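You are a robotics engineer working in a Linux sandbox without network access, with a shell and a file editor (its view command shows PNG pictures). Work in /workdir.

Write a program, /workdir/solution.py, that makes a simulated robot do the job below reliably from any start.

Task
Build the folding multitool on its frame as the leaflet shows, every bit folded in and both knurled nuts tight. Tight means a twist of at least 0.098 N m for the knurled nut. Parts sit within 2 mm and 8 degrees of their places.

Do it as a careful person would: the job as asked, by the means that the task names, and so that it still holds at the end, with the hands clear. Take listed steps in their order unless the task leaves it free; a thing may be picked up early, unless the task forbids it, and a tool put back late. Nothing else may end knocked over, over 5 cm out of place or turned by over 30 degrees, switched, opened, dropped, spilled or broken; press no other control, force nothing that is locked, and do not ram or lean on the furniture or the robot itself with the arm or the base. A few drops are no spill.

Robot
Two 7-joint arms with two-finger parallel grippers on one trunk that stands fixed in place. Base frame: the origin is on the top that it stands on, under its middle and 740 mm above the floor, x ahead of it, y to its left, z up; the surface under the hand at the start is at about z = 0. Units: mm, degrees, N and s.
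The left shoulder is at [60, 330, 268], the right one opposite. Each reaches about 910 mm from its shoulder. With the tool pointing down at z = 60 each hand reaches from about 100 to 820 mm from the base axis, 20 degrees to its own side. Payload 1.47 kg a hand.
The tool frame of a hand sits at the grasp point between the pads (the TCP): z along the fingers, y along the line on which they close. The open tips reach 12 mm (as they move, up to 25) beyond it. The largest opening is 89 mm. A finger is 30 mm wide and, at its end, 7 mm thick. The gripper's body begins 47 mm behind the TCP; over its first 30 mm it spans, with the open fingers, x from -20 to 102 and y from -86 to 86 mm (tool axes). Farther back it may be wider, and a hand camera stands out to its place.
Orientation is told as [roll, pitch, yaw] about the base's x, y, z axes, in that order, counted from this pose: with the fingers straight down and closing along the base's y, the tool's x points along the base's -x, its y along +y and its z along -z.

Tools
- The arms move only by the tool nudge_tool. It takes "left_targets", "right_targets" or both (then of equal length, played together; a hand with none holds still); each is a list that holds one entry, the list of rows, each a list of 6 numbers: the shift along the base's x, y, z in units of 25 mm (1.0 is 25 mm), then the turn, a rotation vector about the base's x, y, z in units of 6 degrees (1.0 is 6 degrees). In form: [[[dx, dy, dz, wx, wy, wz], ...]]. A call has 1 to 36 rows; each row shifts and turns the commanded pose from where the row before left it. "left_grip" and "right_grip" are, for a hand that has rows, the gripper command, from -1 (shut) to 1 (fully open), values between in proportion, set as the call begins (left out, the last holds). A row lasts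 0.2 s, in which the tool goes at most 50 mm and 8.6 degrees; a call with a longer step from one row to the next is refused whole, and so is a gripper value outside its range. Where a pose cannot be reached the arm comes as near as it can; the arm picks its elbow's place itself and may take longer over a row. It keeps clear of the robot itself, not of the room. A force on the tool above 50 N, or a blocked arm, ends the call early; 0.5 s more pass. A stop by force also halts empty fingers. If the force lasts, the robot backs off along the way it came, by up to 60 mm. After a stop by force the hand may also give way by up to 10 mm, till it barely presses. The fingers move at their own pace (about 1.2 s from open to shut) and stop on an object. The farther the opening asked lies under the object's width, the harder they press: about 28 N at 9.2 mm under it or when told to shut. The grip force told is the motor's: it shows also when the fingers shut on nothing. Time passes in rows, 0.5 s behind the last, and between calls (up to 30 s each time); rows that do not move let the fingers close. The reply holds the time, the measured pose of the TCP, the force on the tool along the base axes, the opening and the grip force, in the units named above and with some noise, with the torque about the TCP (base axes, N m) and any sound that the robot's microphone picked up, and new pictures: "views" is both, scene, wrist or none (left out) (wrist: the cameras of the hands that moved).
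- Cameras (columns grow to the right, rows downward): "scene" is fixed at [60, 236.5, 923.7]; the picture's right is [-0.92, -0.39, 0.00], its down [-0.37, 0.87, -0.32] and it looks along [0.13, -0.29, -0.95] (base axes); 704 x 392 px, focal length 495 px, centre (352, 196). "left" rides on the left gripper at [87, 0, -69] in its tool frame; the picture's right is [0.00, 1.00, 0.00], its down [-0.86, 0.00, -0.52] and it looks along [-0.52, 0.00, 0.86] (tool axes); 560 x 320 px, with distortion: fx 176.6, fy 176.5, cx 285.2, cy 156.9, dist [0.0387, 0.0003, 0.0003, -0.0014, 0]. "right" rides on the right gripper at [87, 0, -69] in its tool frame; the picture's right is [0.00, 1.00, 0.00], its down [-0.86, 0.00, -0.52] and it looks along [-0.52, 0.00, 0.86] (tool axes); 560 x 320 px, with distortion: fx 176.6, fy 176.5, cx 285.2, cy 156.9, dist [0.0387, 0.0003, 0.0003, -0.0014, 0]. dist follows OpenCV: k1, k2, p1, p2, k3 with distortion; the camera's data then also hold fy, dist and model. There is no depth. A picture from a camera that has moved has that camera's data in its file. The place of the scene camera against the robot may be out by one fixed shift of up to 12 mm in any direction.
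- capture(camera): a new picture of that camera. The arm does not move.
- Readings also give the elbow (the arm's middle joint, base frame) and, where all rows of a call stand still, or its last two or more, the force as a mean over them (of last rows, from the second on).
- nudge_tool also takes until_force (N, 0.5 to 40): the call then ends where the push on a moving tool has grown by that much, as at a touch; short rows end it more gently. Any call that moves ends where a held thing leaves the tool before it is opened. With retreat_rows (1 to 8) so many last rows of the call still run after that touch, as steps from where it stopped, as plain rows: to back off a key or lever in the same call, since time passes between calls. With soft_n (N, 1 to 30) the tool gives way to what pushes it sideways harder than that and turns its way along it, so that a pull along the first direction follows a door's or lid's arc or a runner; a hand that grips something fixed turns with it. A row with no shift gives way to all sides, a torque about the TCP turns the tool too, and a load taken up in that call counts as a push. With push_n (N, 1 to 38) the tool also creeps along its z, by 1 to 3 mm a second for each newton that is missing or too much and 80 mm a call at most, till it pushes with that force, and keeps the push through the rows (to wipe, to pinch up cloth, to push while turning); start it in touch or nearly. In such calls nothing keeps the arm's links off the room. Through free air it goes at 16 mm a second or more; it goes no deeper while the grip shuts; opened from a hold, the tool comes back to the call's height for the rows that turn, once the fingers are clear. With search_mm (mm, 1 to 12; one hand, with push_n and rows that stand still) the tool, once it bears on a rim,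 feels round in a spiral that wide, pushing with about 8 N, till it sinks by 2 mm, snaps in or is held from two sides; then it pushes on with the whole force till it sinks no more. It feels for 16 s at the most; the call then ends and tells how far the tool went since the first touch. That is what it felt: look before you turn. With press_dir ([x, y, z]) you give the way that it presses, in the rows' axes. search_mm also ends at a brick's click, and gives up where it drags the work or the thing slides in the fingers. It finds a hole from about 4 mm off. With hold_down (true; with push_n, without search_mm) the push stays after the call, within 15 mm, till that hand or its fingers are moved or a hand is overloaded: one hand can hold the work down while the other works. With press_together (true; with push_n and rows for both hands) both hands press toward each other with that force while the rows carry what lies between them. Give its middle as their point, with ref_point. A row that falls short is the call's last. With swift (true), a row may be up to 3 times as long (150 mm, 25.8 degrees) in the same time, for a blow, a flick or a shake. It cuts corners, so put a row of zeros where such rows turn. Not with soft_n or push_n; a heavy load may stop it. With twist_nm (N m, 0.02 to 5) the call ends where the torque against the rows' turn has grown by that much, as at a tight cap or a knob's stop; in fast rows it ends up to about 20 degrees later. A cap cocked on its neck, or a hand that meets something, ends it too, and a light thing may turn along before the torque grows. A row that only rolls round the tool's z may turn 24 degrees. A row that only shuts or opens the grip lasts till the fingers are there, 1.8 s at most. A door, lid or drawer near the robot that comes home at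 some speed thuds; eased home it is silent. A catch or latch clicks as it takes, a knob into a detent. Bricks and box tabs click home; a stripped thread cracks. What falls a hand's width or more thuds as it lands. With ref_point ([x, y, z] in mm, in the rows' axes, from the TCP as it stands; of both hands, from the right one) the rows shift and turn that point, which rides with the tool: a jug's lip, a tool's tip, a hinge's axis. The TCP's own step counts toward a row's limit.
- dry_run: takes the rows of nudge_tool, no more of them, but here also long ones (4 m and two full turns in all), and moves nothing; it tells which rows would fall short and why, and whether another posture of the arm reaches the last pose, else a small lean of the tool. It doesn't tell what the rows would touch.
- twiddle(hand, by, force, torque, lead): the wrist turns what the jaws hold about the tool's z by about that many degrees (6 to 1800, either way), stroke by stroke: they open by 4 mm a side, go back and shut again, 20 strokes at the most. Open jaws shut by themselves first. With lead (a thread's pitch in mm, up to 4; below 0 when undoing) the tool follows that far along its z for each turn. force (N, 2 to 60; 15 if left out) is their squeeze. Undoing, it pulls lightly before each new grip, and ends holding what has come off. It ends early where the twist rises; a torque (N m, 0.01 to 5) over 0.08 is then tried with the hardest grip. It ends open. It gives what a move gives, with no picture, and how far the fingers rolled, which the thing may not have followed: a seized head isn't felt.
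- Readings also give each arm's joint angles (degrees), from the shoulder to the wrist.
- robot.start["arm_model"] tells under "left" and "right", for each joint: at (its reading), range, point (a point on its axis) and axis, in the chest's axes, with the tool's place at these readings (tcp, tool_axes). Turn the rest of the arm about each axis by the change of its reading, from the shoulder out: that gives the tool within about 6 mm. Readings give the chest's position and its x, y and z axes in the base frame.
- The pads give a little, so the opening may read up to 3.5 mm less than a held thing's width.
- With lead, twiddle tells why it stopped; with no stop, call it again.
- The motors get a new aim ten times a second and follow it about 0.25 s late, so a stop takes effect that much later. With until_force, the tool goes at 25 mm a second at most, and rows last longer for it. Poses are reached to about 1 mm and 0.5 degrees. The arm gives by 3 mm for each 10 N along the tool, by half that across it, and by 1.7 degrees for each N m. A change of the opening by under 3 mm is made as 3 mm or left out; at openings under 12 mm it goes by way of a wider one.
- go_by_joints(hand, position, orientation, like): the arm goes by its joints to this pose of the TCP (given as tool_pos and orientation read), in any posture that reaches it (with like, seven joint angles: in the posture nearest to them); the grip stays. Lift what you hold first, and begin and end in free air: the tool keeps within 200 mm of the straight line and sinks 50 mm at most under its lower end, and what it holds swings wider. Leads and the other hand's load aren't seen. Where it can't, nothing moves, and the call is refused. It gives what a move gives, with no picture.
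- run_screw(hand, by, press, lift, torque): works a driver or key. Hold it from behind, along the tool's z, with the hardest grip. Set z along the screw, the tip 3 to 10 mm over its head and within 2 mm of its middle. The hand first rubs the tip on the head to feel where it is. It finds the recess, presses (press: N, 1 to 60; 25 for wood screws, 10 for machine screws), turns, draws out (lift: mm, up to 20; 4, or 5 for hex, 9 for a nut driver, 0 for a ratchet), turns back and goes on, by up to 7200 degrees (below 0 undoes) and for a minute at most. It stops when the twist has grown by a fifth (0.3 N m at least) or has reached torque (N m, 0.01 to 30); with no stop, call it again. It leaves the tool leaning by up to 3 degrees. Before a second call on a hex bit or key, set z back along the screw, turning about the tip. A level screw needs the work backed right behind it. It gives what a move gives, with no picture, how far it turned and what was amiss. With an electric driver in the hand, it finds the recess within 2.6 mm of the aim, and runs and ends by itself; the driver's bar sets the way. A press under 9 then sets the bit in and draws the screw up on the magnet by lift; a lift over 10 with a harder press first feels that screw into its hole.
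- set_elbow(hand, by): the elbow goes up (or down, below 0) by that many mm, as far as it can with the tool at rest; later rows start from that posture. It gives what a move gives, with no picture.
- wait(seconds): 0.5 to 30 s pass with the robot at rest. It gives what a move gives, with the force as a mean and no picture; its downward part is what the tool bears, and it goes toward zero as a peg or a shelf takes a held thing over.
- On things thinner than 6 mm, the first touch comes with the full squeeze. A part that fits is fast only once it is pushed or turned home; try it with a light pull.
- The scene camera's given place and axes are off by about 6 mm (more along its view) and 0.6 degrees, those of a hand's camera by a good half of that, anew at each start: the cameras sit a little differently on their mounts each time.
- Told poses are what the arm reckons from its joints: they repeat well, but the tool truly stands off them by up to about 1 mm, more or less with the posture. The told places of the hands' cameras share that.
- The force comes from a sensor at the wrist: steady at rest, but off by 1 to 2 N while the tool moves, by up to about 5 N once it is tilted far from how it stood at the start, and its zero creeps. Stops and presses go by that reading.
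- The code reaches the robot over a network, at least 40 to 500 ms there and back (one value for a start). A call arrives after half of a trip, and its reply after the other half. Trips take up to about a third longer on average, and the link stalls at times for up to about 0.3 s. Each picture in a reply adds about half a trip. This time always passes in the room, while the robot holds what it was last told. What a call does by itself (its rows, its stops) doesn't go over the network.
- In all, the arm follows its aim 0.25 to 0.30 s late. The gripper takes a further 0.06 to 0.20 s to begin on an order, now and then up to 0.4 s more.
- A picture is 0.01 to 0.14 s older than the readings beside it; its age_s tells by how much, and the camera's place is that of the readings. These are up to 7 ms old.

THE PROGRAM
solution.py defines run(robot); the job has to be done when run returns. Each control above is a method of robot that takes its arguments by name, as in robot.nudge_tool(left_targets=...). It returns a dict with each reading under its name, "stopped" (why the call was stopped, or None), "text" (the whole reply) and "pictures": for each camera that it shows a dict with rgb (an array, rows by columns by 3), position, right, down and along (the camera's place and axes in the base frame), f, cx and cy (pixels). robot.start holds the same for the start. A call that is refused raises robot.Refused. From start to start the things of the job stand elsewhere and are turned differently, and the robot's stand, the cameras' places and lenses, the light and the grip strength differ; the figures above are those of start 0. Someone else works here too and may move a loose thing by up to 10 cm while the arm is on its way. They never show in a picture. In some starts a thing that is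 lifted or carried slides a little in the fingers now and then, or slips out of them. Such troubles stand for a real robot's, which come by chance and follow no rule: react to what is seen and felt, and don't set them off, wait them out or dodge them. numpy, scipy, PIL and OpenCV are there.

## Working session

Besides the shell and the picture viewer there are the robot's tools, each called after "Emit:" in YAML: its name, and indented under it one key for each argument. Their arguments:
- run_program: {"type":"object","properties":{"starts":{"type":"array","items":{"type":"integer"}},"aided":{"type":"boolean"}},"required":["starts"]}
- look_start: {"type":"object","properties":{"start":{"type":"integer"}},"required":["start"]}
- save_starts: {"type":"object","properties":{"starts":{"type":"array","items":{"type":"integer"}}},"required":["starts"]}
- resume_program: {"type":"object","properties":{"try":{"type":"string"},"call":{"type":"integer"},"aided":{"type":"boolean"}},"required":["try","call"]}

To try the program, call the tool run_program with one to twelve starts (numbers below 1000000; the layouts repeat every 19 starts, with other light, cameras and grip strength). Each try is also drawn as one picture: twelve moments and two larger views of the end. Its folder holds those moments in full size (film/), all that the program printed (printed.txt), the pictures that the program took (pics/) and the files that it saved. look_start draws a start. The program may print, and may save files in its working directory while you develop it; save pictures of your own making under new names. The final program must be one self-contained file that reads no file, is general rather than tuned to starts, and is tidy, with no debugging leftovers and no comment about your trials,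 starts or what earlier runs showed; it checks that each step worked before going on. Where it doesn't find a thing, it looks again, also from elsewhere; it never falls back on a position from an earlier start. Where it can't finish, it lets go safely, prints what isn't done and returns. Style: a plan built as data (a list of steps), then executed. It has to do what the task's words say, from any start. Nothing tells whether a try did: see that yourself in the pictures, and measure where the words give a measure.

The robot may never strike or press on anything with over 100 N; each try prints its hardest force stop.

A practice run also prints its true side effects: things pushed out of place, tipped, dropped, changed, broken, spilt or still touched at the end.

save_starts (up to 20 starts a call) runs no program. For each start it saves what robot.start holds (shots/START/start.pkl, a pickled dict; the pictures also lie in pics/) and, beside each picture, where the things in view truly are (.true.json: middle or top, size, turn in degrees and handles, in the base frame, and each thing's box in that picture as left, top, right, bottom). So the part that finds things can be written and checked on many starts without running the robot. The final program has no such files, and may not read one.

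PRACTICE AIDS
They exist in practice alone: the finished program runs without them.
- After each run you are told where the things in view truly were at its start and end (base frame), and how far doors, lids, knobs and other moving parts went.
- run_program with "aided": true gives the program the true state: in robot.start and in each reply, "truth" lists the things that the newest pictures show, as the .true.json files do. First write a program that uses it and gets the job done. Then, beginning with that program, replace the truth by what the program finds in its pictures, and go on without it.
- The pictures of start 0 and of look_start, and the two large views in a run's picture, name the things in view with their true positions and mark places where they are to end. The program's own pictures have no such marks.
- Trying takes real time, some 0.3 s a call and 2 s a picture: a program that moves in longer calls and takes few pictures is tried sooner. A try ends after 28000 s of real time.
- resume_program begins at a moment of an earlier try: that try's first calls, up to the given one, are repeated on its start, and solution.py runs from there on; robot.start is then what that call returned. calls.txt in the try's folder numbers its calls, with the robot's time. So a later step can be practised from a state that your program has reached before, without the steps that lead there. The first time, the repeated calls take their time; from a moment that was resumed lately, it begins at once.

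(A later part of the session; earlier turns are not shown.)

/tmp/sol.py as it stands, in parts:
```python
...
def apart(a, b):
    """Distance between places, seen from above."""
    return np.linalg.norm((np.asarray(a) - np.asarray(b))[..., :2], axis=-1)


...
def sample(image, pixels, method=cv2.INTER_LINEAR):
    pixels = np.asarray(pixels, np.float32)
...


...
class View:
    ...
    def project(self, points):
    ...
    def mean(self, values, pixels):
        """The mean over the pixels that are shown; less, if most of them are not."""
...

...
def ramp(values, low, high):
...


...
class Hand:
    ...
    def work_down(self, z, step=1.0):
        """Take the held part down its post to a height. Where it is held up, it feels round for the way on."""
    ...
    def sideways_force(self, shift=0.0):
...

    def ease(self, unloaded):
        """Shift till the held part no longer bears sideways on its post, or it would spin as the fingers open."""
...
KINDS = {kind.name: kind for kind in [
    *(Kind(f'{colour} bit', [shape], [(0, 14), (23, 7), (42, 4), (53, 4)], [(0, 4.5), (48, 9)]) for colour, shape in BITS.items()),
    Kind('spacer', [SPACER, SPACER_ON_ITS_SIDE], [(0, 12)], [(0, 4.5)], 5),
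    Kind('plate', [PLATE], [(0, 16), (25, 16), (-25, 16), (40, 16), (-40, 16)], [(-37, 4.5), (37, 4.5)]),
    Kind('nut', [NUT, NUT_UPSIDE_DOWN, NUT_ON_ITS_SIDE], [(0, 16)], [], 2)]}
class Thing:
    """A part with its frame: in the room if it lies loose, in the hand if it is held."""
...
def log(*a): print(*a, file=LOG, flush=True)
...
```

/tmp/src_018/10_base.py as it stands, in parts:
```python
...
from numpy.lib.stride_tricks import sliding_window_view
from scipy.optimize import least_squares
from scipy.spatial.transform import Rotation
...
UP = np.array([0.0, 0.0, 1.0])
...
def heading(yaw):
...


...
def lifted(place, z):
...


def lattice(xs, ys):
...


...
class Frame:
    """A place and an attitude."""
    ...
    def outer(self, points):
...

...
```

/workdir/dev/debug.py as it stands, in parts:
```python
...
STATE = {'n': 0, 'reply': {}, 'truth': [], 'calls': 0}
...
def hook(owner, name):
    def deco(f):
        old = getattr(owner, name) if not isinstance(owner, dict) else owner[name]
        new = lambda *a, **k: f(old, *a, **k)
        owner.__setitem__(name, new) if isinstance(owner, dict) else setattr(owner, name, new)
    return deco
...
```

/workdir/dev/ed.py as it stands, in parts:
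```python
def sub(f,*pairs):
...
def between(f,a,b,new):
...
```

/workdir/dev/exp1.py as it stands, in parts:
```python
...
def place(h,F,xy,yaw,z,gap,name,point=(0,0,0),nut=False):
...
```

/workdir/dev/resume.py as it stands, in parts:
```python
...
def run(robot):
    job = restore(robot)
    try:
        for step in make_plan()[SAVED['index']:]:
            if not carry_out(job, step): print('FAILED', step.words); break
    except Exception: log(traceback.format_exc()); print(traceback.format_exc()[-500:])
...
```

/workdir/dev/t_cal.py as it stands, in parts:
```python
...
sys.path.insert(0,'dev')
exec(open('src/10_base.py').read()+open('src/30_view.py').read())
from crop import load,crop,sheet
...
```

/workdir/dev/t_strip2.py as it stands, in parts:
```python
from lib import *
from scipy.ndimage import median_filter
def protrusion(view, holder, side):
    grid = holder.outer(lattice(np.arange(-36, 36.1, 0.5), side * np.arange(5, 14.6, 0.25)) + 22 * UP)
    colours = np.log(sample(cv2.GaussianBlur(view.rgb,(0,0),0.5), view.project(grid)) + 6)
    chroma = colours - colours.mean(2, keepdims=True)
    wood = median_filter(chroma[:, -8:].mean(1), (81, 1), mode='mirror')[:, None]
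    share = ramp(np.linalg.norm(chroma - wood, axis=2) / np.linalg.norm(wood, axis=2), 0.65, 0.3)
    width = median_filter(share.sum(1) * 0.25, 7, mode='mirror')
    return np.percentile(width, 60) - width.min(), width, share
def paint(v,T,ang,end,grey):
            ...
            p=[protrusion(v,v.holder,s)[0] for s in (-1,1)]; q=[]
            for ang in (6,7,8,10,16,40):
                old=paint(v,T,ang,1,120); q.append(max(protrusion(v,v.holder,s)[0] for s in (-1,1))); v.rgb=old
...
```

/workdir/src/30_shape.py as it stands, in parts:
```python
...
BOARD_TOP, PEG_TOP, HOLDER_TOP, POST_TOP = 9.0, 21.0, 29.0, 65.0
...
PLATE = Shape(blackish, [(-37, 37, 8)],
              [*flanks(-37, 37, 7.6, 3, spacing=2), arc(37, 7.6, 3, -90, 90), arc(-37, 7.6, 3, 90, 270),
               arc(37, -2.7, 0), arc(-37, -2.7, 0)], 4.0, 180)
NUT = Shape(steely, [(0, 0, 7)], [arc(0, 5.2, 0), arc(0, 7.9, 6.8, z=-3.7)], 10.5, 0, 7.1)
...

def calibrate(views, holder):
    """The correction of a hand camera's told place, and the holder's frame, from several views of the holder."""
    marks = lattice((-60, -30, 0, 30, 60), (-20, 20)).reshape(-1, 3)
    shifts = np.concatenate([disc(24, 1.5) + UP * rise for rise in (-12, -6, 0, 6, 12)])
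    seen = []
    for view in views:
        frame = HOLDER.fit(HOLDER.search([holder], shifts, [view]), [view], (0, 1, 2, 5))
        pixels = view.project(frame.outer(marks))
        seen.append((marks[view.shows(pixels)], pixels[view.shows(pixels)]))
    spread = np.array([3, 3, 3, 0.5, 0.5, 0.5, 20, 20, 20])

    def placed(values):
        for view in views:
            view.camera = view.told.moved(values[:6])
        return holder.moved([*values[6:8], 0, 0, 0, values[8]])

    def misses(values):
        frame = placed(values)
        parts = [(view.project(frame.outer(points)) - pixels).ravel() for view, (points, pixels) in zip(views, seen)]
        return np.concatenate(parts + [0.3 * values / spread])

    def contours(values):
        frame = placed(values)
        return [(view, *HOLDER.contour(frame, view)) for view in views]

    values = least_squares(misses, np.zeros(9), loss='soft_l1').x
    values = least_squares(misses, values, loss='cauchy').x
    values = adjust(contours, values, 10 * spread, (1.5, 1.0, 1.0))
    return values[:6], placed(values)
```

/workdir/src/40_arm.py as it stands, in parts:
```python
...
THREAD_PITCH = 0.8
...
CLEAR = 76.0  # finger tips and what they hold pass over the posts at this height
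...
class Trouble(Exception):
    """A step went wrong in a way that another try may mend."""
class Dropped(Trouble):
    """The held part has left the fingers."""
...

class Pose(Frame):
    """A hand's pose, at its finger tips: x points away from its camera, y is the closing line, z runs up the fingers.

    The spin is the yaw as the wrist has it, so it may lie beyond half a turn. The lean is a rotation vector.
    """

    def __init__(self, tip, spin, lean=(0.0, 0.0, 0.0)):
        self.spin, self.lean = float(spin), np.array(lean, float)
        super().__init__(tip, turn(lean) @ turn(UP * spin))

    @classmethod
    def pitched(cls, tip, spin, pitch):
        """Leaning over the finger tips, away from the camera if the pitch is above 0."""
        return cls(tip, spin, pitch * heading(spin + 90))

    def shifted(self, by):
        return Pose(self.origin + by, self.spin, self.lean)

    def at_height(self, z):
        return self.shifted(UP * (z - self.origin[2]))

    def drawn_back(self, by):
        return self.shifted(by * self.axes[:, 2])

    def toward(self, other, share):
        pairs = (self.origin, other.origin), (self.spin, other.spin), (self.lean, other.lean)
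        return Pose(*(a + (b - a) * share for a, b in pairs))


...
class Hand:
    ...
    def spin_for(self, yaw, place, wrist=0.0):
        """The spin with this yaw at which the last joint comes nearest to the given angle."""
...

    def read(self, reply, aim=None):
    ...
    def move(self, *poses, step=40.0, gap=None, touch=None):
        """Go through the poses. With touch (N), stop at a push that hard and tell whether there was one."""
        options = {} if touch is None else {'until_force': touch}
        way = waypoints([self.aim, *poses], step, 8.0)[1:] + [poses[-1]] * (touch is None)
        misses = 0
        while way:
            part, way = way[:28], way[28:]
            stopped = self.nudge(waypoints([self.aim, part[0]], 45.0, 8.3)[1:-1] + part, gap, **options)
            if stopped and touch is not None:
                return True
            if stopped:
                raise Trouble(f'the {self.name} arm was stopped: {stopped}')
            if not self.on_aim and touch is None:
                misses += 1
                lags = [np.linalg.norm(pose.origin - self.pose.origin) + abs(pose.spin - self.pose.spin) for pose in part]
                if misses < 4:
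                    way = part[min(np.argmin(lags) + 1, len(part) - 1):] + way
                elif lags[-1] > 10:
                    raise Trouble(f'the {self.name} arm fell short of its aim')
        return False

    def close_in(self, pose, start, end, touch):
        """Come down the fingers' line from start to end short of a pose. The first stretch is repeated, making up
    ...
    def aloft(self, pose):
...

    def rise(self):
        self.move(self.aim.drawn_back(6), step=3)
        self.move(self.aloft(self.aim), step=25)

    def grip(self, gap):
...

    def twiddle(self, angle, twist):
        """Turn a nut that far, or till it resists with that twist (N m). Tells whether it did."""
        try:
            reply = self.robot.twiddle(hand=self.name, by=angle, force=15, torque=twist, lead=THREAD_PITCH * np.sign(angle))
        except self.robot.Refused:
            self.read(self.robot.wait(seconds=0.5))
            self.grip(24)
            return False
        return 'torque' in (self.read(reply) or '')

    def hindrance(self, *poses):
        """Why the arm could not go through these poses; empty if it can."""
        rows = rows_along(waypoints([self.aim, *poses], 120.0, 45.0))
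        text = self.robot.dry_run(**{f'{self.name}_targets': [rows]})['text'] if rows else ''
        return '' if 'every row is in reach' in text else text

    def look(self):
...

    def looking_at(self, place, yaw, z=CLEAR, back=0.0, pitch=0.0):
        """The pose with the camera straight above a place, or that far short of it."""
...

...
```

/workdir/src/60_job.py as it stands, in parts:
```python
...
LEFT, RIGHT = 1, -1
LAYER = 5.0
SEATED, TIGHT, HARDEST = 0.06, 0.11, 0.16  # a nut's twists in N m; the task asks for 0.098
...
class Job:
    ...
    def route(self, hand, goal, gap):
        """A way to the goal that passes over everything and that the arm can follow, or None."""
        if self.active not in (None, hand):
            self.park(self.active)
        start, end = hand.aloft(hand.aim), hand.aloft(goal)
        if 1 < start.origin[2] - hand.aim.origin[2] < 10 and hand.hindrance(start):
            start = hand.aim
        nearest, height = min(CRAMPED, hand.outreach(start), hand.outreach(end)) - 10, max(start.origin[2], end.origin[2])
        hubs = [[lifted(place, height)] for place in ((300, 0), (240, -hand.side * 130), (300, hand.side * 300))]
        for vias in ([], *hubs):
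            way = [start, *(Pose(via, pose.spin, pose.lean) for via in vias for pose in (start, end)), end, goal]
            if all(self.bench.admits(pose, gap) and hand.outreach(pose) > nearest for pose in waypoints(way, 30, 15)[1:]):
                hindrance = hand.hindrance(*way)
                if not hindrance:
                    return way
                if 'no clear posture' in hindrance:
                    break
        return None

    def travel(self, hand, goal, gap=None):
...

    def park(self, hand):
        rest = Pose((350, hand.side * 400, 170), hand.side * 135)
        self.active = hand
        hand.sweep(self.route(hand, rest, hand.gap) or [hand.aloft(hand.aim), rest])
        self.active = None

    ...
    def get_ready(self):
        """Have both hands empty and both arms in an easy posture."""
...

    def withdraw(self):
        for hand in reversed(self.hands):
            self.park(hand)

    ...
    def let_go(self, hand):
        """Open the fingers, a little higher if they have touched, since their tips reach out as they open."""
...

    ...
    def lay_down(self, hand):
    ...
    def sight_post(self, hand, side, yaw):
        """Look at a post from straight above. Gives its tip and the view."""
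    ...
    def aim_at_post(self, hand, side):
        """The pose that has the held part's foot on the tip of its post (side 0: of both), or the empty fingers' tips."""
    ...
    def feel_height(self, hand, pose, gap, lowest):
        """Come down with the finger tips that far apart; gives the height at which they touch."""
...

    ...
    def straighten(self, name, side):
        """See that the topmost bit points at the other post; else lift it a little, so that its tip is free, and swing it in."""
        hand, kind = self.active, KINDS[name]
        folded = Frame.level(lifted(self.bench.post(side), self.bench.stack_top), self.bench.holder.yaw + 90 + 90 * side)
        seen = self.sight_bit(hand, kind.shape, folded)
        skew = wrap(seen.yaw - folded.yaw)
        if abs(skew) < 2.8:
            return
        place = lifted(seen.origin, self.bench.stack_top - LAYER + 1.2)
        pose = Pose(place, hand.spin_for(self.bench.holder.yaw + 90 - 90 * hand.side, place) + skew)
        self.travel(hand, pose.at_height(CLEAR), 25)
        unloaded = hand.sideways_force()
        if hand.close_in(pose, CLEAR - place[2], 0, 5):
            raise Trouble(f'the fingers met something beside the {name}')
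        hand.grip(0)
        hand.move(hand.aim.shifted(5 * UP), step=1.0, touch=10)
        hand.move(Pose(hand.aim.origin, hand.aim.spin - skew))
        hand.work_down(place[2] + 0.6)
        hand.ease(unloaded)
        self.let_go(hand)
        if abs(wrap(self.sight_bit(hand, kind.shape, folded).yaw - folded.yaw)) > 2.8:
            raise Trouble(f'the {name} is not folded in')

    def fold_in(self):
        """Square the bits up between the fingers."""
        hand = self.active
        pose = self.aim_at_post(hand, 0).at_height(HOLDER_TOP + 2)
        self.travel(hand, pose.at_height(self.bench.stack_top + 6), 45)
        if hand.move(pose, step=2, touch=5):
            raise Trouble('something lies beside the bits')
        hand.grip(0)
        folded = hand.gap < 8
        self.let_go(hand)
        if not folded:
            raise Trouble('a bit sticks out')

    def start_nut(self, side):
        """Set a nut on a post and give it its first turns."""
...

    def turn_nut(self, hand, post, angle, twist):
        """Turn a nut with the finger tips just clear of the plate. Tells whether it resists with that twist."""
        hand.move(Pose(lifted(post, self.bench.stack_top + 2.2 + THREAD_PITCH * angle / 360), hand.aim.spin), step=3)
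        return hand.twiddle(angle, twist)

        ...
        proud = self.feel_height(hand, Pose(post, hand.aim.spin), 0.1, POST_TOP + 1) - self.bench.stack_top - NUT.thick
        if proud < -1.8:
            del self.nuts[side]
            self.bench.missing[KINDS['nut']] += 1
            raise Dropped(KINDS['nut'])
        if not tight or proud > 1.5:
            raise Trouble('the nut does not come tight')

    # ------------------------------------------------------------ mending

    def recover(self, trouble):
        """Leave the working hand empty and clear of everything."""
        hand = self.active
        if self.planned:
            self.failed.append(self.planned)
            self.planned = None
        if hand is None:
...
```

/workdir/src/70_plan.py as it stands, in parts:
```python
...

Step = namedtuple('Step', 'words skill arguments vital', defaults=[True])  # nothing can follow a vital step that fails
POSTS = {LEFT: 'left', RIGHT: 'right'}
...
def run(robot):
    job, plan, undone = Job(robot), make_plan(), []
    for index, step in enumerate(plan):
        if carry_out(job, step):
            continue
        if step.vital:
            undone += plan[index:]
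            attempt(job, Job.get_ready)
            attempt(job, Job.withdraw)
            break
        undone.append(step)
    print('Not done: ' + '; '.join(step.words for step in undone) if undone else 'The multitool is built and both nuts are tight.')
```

View /workdir/v/out.png

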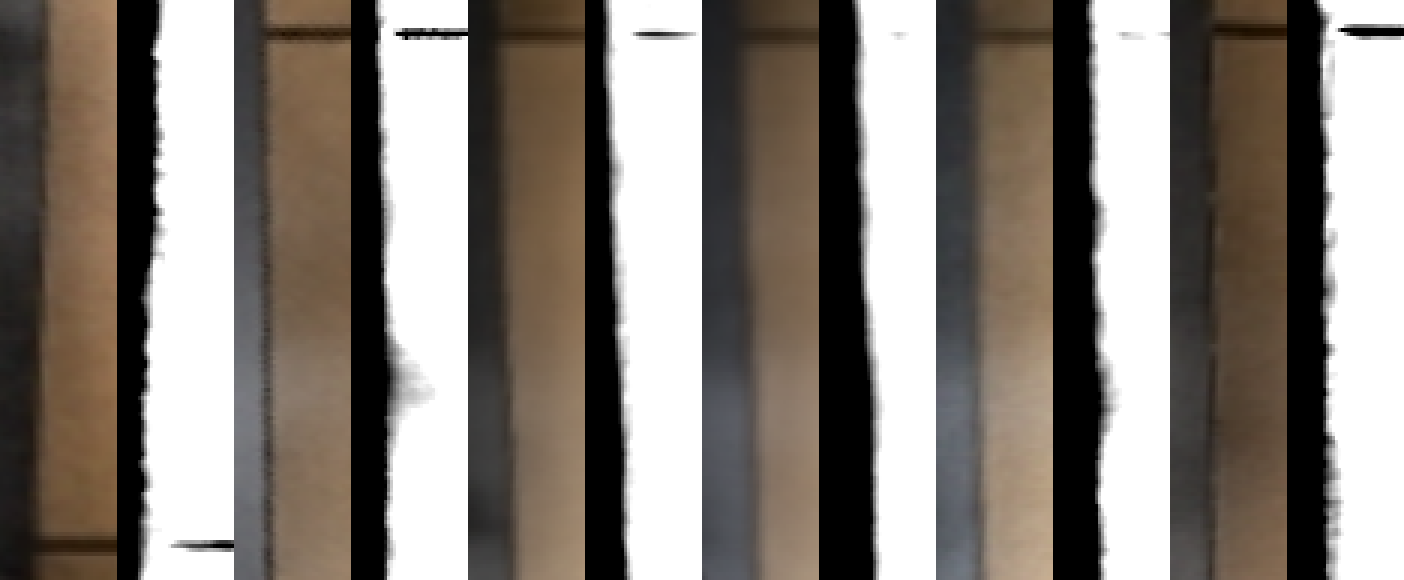

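```bash
cd /workdir && sed -i 's/    return np.percentile(width, 60) - width.min(), width, share/    return abs(width[6:]-width[:-6]).max(), width, share/; s/median_filter(share.sum(1) \* 0.25, 7/median_filter(share.sum(1) * 0.25, 9/; s/0.65, 0.3)/0.75, 0.4)/; s/for ang in (6,7,8,10,16,40)/for ang in (6,7,8,10,16,25)/; s/np.arange(-36, 36.1, 0.5)/np.arange(-40, 40.1, 0.5)/' dev/t_strip2.py && python3 dev/t_strip2.py '0[23]*'
```

```text
026_start1 82 [ 36.   2. 140.] [0.45 0.41] [0.5 0.5 1.9 3.9 1.3 3.9]
026_start1 87 [-36.   2. 141.] [0.42 0.51] [0.5 0.6 1.5 3.4 1.5 3.8]
032_start23 77 [ 33.   0. 138.] [0.4  0.41] [0.4 1.1 2.5 4.4 1.6 4.5]
032_start25 67 [ 32.  -1. 144.] [0.48 0.51] [0.5 1.6 2.6 4.5 1.3 4. ]
032_start25 76 [-38.   1. 140.] [0.65 0.32] [0.6 0.6 2.2 4.3 1.9 4.9]
032_start26 86 [ 31.   0. 138.] [0.32 0.45] [0.4 0.9 2.3 3.8 1.  4.3]
032_start27 69 [ 36.   2. 146.] [0.51 0.59] [0.6 0.6 2.  3.8 1.3 4. ]
032_start29 69 [ 41.   5. 144.] [0.43 0.23] [0.4 0.4 1.5 3.5 1.3 3.2]
032_start30 67 [ 42.   2. 149.] [0.53 0.3 ] [0.5 0.5 1.3 3.1 1.6 2.6]
032_start31 70 [ 37.  -4. 137.] [0.67 0.37] [0.7 1.2 2.2 4.2 1.2 4.4]
032_start31 75 [-29.   1. 133.] [0.29 0.34] [0.3 0.3 1.4 3.4 1.2 3.6]
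032_start32 67 [ 37.  -1. 142.] [0.53 0.45] [0.5 0.7 1.9 3.7 1.2 3.9]
032_start32 70 [-40.  -1. 141.] [0.49 0.46] [0.5 0.5 1.8 3.7 1.4 4. ]
032_start35 112 [-37.   5. 138.] [0.33 0.31] [0.3 0.4 2.  3.9 1.9 4.6]
032_start36 67 [ 36.  -1. 140.] [0.63 0.32] [0.6 1.  2.1 3.7 1.2 3.6]
034_start39 83 [ 35.   1. 143.] [0.87 0.28] [0.9 0.9 1.1 3.1 1.3 3.7]
034_start40 67 [ 35.   1. 135.] [0.46 0.57] [0.6 0.9 2.1 4.1 1.1 4.4]
034_start42 75 [ 38.   1. 143.] [0.41 0.35] [0.4 1.  2.4 4.3 1.2 4.5]
034_start52 70 [ 35.   1. 141.] [0.21 0.27] [0.3 0.7 2.1 4.1 1.5 3.7]
034_start53 73 [ 39.   0. 140.] [0.45 0.38] [0.4 0.5 1.5 3.3 1.2 2.8]
034_start53 76 [-38.  -1. 145.] [0.31 0.71] [0.7 0.7 1.3 3.3 1.4 3.3]
034_start55 67 [ 38.   0. 147.] [0.43 0.38] [0.4 0.9 2.2 4.1 1.3 4.7]
034_start56 66 [ 37.   3. 138.] [0.52 0.42] [0.5 0.5 1.3 3.3 1.  4. ]
034_start56 67 [ 35.  -1. 137.] [0.54 0.41] [0.5 0.8 2.1 4.  1.3 4. ]
034_start87 69 [ 38.  -1. 146.] [0.64 0.84] [0.8 0.9 1.9 3.8 1.1 3.8]
037_start38 1 [ 31.  -2. 142.] [0.57 0.33] [0.6 1.1 2.2 4.2 1.3 3.6]
037_start38 6 [-30.  -3. 139.] [0.55 0.42] [0.6 0.7 1.5 3.4 1.2 4.4]
```

```bash
cd /workdir && cp -r src /tmp/src_bak1 && python3 - <<'EOF'
import sys; sys.path.insert(0,'dev')
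from ed import *
sub('src/10_base.py','from scipy.optimize','from scipy.ndimage import median_filter\nfrom scipy.optimize')
sub('src/30_shape.py','def calibrate(views, holder):','''def protrusion(view, holder, edge, z):
    """How far something at the height z stands out beyond one long edge of the plate, where only wood should show."""
    strip = holder.outer(lattice(np.arange(-36, 36.1, 0.5), edge * np.arange(5, 14.6, 0.25)) + (z - HOLDER_TOP) * UP)
    colours = np.log(sample(cv2.GaussianBlur(view.rgb, (0, 0), 0.5), view.project(strip)) + 6)
    chroma = colours - colours.mean(2, keepdims=True)
    wood = median_filter(chroma[:, -8:].mean(1), (81, 1), mode='mirror')[:, None]
    bare = ramp(np.linalg.norm(chroma - wood, axis=2) / np.linalg.norm(wood, axis=2), 0.75, 0.4)
    widths = median_filter(0.25 * bare.sum(1), 9, mode='mirror')
    return max(abs(widths[6:] - widths[:-6]).max(), (np.percentile(widths, 60) - widths.min()) / 2)


def calibrate(views, holder):''')
sub('src/40_arm.py','''class Pose(Frame):''','''class Unfolded(Trouble):
    """A bit has swung out under the plate."""


class Pose(Frame):''',
'''    def rise(self):
        self.move(self.aim.drawn_back(6), step=3)
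        self.move(self.aloft(self.aim), step=25)
''','''    def way_up(self):
        """Poses that lead to the height for travelling: up the fingers' line, veering off if the robot is in the way."""
        top = self.aloft(self.aim)
        if top.origin[2] > self.aim.origin[2] + 1:
            veers = [by * heading(yaw) for by in (25, 60) for yaw in (0, 45, -45, 90, -90)]
            for share, veer in [(1, 0), *product((0.5, 0), veers)]:
                way = [self.aim.toward(top, share), top.shifted(veer)]
                if not self.hindrance(*way):
                    return way
        return [self.aim]

    def rise(self):
        self.move(self.aim.drawn_back(6), step=3)
        self.move(*self.way_up(), step=25)
''',
'''        """Turn a nut that far, or till it resists with that twist (N m). Tells whether it did."""
''','''        """Turn a nut that far, or till it resists with that twist (N m) or comes off. Tells why it stopped."""
''',
'''            return False
        return 'torque' in (self.read(reply) or '')''','''            return ''
        return self.read(reply) or \'\'''')
sub('src/60_job.py','''        start, end = hand.aloft(hand.aim), hand.aloft(goal)
        if 1 < start.origin[2] - hand.aim.origin[2] < 10 and hand.hindrance(start):
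            start = hand.aim
''','''        *climb, start = hand.way_up()
        end = hand.aloft(goal)
''',
'''                hindrance = hand.hindrance(*way)
                if not hindrance:
                    return way
''','''                hindrance = hand.hindrance(*climb, *way)
                if not hindrance:
                    return climb + way
''',
'''or [hand.aloft(hand.aim), rest])''','''or [*hand.way_up(), rest])''',
'''        self.travel(hand, pose.at_height(self.bench.stack_top + 6), 45)''','''        self.travel(hand, pose.at_height(self.bench.stack_top + 6), 60)''')
between('src/60_job.py','    def turn_nut(self','    # ------------------------------------------------------------ mending','''    def straddle_nut(self, hand, post, z):
        pose = Pose(lifted(post, z), hand.spin_for(self.bench.holder.yaw + 90 - 90 * hand.side, post))
        self.travel(hand, pose.at_height(CLEAR), 26)
        if hand.close_in(pose, CLEAR - z, 0, 5):
            raise Trouble('the fingers meet something beside the nut')

    def turn_nut(self, side, z, angle, twist):
        """Turn a nut, beginning with the finger tips at the height z. The hand settles on the nut, which tells its place."""
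        hand, post = self.nuts[side]
        hand.move(Pose(lifted(post, z), hand.aim.spin), step=3)
        stop = hand.twiddle(angle, twist)
        self.nuts[side] = hand, (post + hand.pose.origin) / 2
        return stop

    def nut_height(self, side):
        """How far a nut stands above its seat, by touch."""
        hand, post = self.nuts[side]
        proud = self.feel_height(hand, Pose(post, hand.aim.spin), 0.1, POST_TOP + 1) - self.bench.stack_top - NUT.thick
        if proud < -1.8:
            del self.nuts[side]
            self.bench.missing[KINDS['nut']] += 1
            raise Dropped(KINDS['nut'])
        return proud

    def tighten(self, side):
        """Run a nut down, turn it as hard as the fingers can, and test its twist and its height."""
        def resists(angle, twist):
            return 'torque' in self.turn_nut(side, self.bench.stack_top + 2.2 + THREAD_PITCH * angle / 360, angle, twist)

        if side not in self.nuts:
            self.start_nut(side)
        hand, post = self.nuts[side]
        self.straddle_nut(hand, post, self.bench.stack_top + 4)
        tight = any(resists(540, SEATED) for _ in range(6))
        if tight:
            resists(90, HARDEST)
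            tight = resists(45, TIGHT)
        self.let_go(hand)
        if self.nut_height(side) > 1.5 or not tight:
            raise Trouble('the nut does not come tight')

    def check_bits(self):
        """See from above that no bit shows beside the plate. What glare feigns in one view is gone in the other."""
        hand, holder = self.active, self.bench.holder

        def shows(edge, back):
            self.travel(hand, hand.looking_at(holder.outer([0, 7 * edge, 0]), holder.yaw + 90 - 90 * hand.side, back=back), 25)
            return protrusion(hand.look(), holder, edge, self.bench.stack_top - PLATE.thick - LAYER / 2) > 1.0

        if any(shows(edge, 22) and shows(edge, 38) for edge in (-1, 1)):
            raise Unfolded('a bit sticks out beside the plate')

    def unscrew(self, side):
        """Take a nut off its post and lay it down."""
        if side not in self.nuts:
            return
        kind, (hand, post) = KINDS['nut'], self.nuts[side]
        z = self.bench.stack_top + self.nut_height(side) + 2.2
        self.straddle_nut(hand, post, z)
        for turns in range(9):
            if 'come off' in self.turn_nut(side, min(z + turns * THREAD_PITCH, POST_TOP + 0.5), -360, 2 * HARDEST):
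                break
        else:
            raise Trouble('the nut does not come off')
        del self.nuts[side]
        self.bench.missing[kind] += 1
        hand.load = Thing(kind, Frame.level((NUT.thick - 1.5) * UP, 0))
        hand.rise()
        self.lay_down(hand)

    def lift_plate(self):
        """Take the plate off the posts and lay it down."""
        hand, kind = self.active, KINDS['plate']
        if self.bench.missing[kind]:
            return
        pose = self.aim_at_post(hand, 0).at_height(self.bench.stack_top - 3)
        self.travel(hand, pose.at_height(CLEAR), 27)
        if hand.close_in(pose, CLEAR - pose.origin[2], 0, 5):
            raise Trouble('the fingers meet something beside the plate')
        hand.grip(0)
        if hand.gap < 12:
            raise Trouble('the fingers missed the plate')
        hand.load = Thing(kind, Frame.level(3 * UP, 0))
        hand.move(hand.aim.at_height(POST_TOP + 3), step=1.0)
        self.bench.missing[kind] += 1
        self.bench.stack_top -= PLATE.thick
        hand.rise()
        self.lay_down(hand)

''')
between('src/70_plan.py',"Step = namedtuple",None,'''# Nothing can follow a vital step that fails. A check's remedy lists the steps that put right what it finds.
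Step = namedtuple('Step', 'words skill arguments vital remedy tries', defaults=[(), True, (), 8])
POSTS = {LEFT: 'left', RIGHT: 'right'}
LEAFLET = [('blue', LEFT), ('green', RIGHT), ('red', LEFT), ('purple', RIGHT), ('orange', LEFT)]  # from the frame up


def make_plan():
    stack, nuts_on, nuts_off = [], [], []
    for level, (colour, side) in enumerate(LEAFLET):
        stack += [Step(f'put the {colour} bit on the {POSTS[side]} post', Job.thread, (f'{colour} bit', side, level)),
                  Step(f'fold the {colour} bit in', Job.straighten, (f'{colour} bit', side)),
                  Step(f'put a spacer on the {POSTS[-side]} post', Job.thread, ('spacer', -side, level))]
    for side, name in POSTS.items():
        nuts_on += [Step(f'start a nut on the {name} post', Job.start_nut, (side,), vital=False),
                    Step(f'tighten the {name} nut', Job.tighten, (side,), vital=False)]
        nuts_off += [Step(f'unscrew the {name} nut', Job.unscrew, (side,))]
    cover = [Step('square the bits up', Job.fold_in),
             Step('put the side plate on both posts', Job.thread, ('plate', 0, len(LEAFLET)))]
    cover_anew = [Step('lift the side plate off', Job.lift_plate), *cover]
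    check = Step('have every bit folded in under the plate', Job.check_bits, remedy=cover_anew, tries=3)
    return [Step('clear the view', Job.withdraw), Step('find the frame and the parts', Job.get_bearings),
            *stack, *cover, check, *nuts_on,
            check._replace(words='have every bit still folded in', remedy=[*nuts_off, *cover_anew, check, *nuts_on]),
            Step('take the hands away', Job.withdraw)]


def attempt(job, action, *arguments):
    """Do something; give the trouble that it met, if any."""
    try:
        action(job, *arguments)
    except (Trouble, job.robot.Refused) as trouble:
        return trouble
    return None


def carry_out(job, step):
    """Try a step till it works. Gives the steps that stay undone."""
    trouble, undone = None, []
    for _ in range(step.tries):
        if isinstance(trouble, Unfolded):
            undone = execute(job, step.remedy)
            if any(other.vital for other in undone):
                break
        trouble = mishap = attempt(job, step.skill, *step.arguments)
        if trouble is None:
            return undone
        print(f'{step.words}: {trouble}')
        while isinstance(mishap := attempt(job, Job.recover, mishap), Dropped):
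            print(f'{step.words}: {mishap}')
    return [*undone, step]


def execute(job, steps):
    """Carry out steps in their order. Gives those that stay undone."""
    undone = []
    for index, step in enumerate(steps):
        undone += carry_out(job, step)
        if any(other.vital for other in undone):
            return undone + steps[index + 1:]
    return undone


def run(robot):
    job = Job(robot)
    undone = execute(job, make_plan())
    if undone:
        attempt(job, Job.get_ready)
        attempt(job, Job.withdraw)
        print('Not done: ' + '; '.join(dict.fromkeys(step.words for step in undone)))
    else:
        print('The multitool is built, with every bit folded in and both nuts tight.')
''')
EOF
grep -n "Twiddle\|twiddle(" src/*.py; awk '/^== start_nut -1/{f=1} f' runs/034_start87/log.txt | grep -vE "^    [lr] t|  view" | awk '!(/NOREACH/ && n++>6)' | cut -c1-220 | head -40; grep -c NOREACH runs/034_start87/log.txt
```

```text
src/40_arm.py:211:    def twiddle(self, angle, twist):
src/40_arm.py:214:            reply = self.robot.twiddle(hand=self.name, by=angle, force=15, torque=twist, lead=THREAD_PITCH * np.sign(angle))
src/60_job.py:471:        hand.twiddle(540, SEATED)
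src/60_job.py:484:        stop = hand.twiddle(angle, twist)
== start_nut -1
  NOREACH left 3 [ 153. -328.    6.] -44 [0. 0. 0.] left hand would fall short: row 7, 8 (row 7: the arm would meet the robot's body; short by 57.0 mm and 14.0 degrees; no clear posture reaches the last pose from here)
  NOREACH left 3 [ 159. -328.    6.] 181 [ 0. -0.  0.] left hand would fall short: row 7, 8 (row 7: the arm would meet the other arm; short by 50.0 mm and 3.0 degrees; no clear posture reaches the last pose from here; it
  NOREACH right 3 [ 147. -334.   13.] -134 [-23.  22.  -0.] right hand would fall short: row 3 (row 3: the arm would meet the robot's body; short by 27.0 mm and 0.0 degrees; no clear posture reaches the last pose from he
  NOREACH right 3 [ 145. -333.   13.] -149 [-17.  27.  -0.] right hand would fall short: row 3 (row 3: the arm would meet the robot's body; short by 27.0 mm and 0.0 degrees; no clear posture reaches the last pose from he
  NOREACH right 3 [ 151. -320.   15.] -74 [38. 11.  0.] right hand would fall short: row 4 (row 4: the arm would meet the robot's body; short by 27.0 mm and 0.0 degrees; no clear posture reaches the last pose from here)
  NOREACH right 3 [ 144. -330.   13.] -164 [-9. 31. -0.] right hand would fall short: row 3 (row 3: the arm would meet the robot's body; short by 26.0 mm and 0.0 degrees; no clear posture reaches the last pose from here)
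  NOREACH right 3 [ 149. -321.   15.] -59 [34. 21.  0.] right hand would fall short: row 4 (row 4: the arm would meet the robot's body; short by 17.0 mm and 0.0 degrees; no clear posture reaches the last pose from here)
TROUBLE the nut lies out of reach
== recover the nut lies out of reach
== start_nut -1
STOCK [('nut', 0.76, 154, -328), ('nut', 0.33, 257, -21)]
GRASP right [ 144.72 -328.62   13.25] -179 lean -32 gap 27 cost 23.1 False
MEAS nut 0 True 1.84 [ 149.48 -332.47   10.5 ] y0.0 t0.0 [75, 76] TRUE [150.0, -332.0, 5.0] y1.0 t0
GRASP right [ 144.28 -332.32   13.09] -2 lean 55 gap 27 cost 25.2 False
MEAS nut 0 True 1.89 [ 149.55 -332.26   10.5 ] y0.0 t0.0 [77, 78] TRUE [150.0, -332.0, 5.0] y1.0 t0
GRASP right [ 144.35 -332.13   13.09] -1 lean 55 gap 27 cost 22.2 False
UNWIND right [ 168.  -18. -109.  114.  -19.   62.  -22.] [ 168.  -18. -109.  114.  -19.   62.  -22.]
LETGO nut foot 10.9 F [1.1, -1.2, -1.2]
GRASP right [350.39 -19.68  10.5 ] -120 lean 0 gap 27 cost 3.9 True
MEAS nut 0 True 1.81 [349.9  -19.41  19.5 ] y0.0 t0.0 [79, 80] TRUE [350.0, -19.0, 14.0] y-85.0 t0
GRASP right [349.9  -19.41  10.5 ] -120 lean 0 gap 27 cost 0.9 True
POST -1 [260.39 -42.29  65.  ] off [ 0.22 -0.65] merit 0.92 81
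SEAT nut [0. 0. 9.] diff [ 1.01 -0.23  0.  ] yaw 0.0 merit 0.48 81 TRUEDIFF [-0.4  0.1  0. ] t0
ON nut miss [-0.13 -0.02 -1.7 ]
== tighten -1
FELT 68.40003838178514
== withdraw
110
```

```bash
cd /workdir && python3 - <<'EOF'
import sys; sys.path.insert(0,'dev')
from ed import *
sub('src/60_job.py','''        if hand.gap < 12:
            raise Trouble('the fingers missed the plate')
        hand.load = Thing(kind, Frame.level(3 * UP, 0))
        hand.move(hand.aim.at_height(POST_TOP + 3), step=1.0)
''','''        if hand.move(hand.aim.at_height(POST_TOP + 3), step=1.0, touch=6) or hand.gap < 12:
            raise Trouble('the plate does not come off the posts')
        hand.load = Thing(kind, Frame.level(3 * UP, 0))
''',
'''    def withdraw(self):''','''    def idle_hand(self):
        """The hand that is at work, with nothing in it."""
        self.get_ready()
        return self.active or self.hands[0]

    def withdraw(self):''',
"hand, kind = self.active, KINDS[name]","hand, kind = self.idle_hand(), KINDS[name]",
'''        hand = self.active
        pose = self.aim_at_post(hand, 0)''','''        hand = self.idle_hand()
        pose = self.aim_at_post(hand, 0)''',
"hand, holder = self.active, self.bench.holder","hand, holder = self.idle_hand(), self.bench.holder",
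"hand, kind = self.active, KINDS['plate']","hand, kind = self.idle_hand(), KINDS['plate']")
sub('src/70_plan.py',"Job.check_bits, remedy=cover_anew, tries=3)","Job.check_bits, vital=False, remedy=cover_anew, tries=3)")
sub('dev/resume.py',"if not carry_out(job, step):","if carry_out(job, step):")
EOF
cat >> dev/debug.py <<'EOF'
def bits_truth(T): return ' '.join('%s%d' % (t['name'][0], round((t['yaw'] + 180) % 180 - 90)) for t in T if 'bit' in t['name'])
@hook(globals(), 'protrusion')
def _(old, *a):
    p = old(*a); log('PROT %.2f' % p, a[2], STATE['n'], bits_truth(STATE['truth'])); return p
@hook(Hand, 'way_up')
def _(old, h):
    w = old(h)
    if apart(w[-1].origin, h.aloft(h.aim).origin) > 1 or w[-1].origin[2] < h.aloft(h.aim).origin[2] - 1.1: log('VEER', [p.origin.round() for p in w])
    return w
EOF
cat > dev/exp12.py <<'EOF'

SAB = {}
def skew_bit(job, name, side, angle):
    hand = job.active
    place = lifted(job.sight_post(hand, side, hand.aim.spin)[0], job.bench.stack_top - LAYER + 1.2)
    pose = Pose(place, hand.spin_for(job.bench.holder.yaw + 90 - 90 * hand.side, place))
    job.travel(hand, pose.at_height(CLEAR), 25); unloaded = hand.sideways_force()
    hand.close_in(pose, CLEAR - place[2], 0, 5); hand.grip(0)
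    hand.move(hand.aim.shifted(2 * UP), step=1.0, touch=10); hand.move(Pose(hand.aim.origin, hand.aim.spin + angle))
    hand.work_down(place[2] + 0.6); hand.ease(unloaded); job.let_go(hand)
@hook(Job, '__init__')
def _(old, j, robot):
    old(j, robot); rng = np.random.default_rng(int(np.asarray(robot.start['pictures']['left']['rgb']).sum()))
    SAB.update(name=str(rng.choice(['orange bit', 'orange bit', 'purple bit'])), angle=float(rng.choice([8, 9, 11, 16, 28]) * rng.choice([-1, 1])), late=bool(rng.random() < 0.65), folds=0, checks=0)
    log('SABOTAGE', SAB); print(SAB)
@hook(Job, 'straighten')
def straighten(old, j, name, side):
    old(j, name, side)
    if name == SAB['name']: skew_bit(j, name, side, SAB['angle'])
@hook(Job, 'fold_in')
def _(old, j):
    SAB['folds'] += 1
    if SAB['folds'] > 1: old(j)
@hook(Job, 'check_bits')
def _(old, j):
    SAB['checks'] += 1
    try: old(j)
    except Unfolded:
        if SAB['checks'] > 1 or not SAB['late']: raise
EOF
python3 - <<'EOF'
import re
s=open('/workdir/dev/debug.py').read()
s=s.replace("        owner.__setitem__(name, new)","        new.__name__ = name\n        owner.__setitem__(name, new)")
open('/workdir/dev/debug.py','w').write(s)
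EOF
dev/build.sh debug exp12
```

```text
(no output)
```

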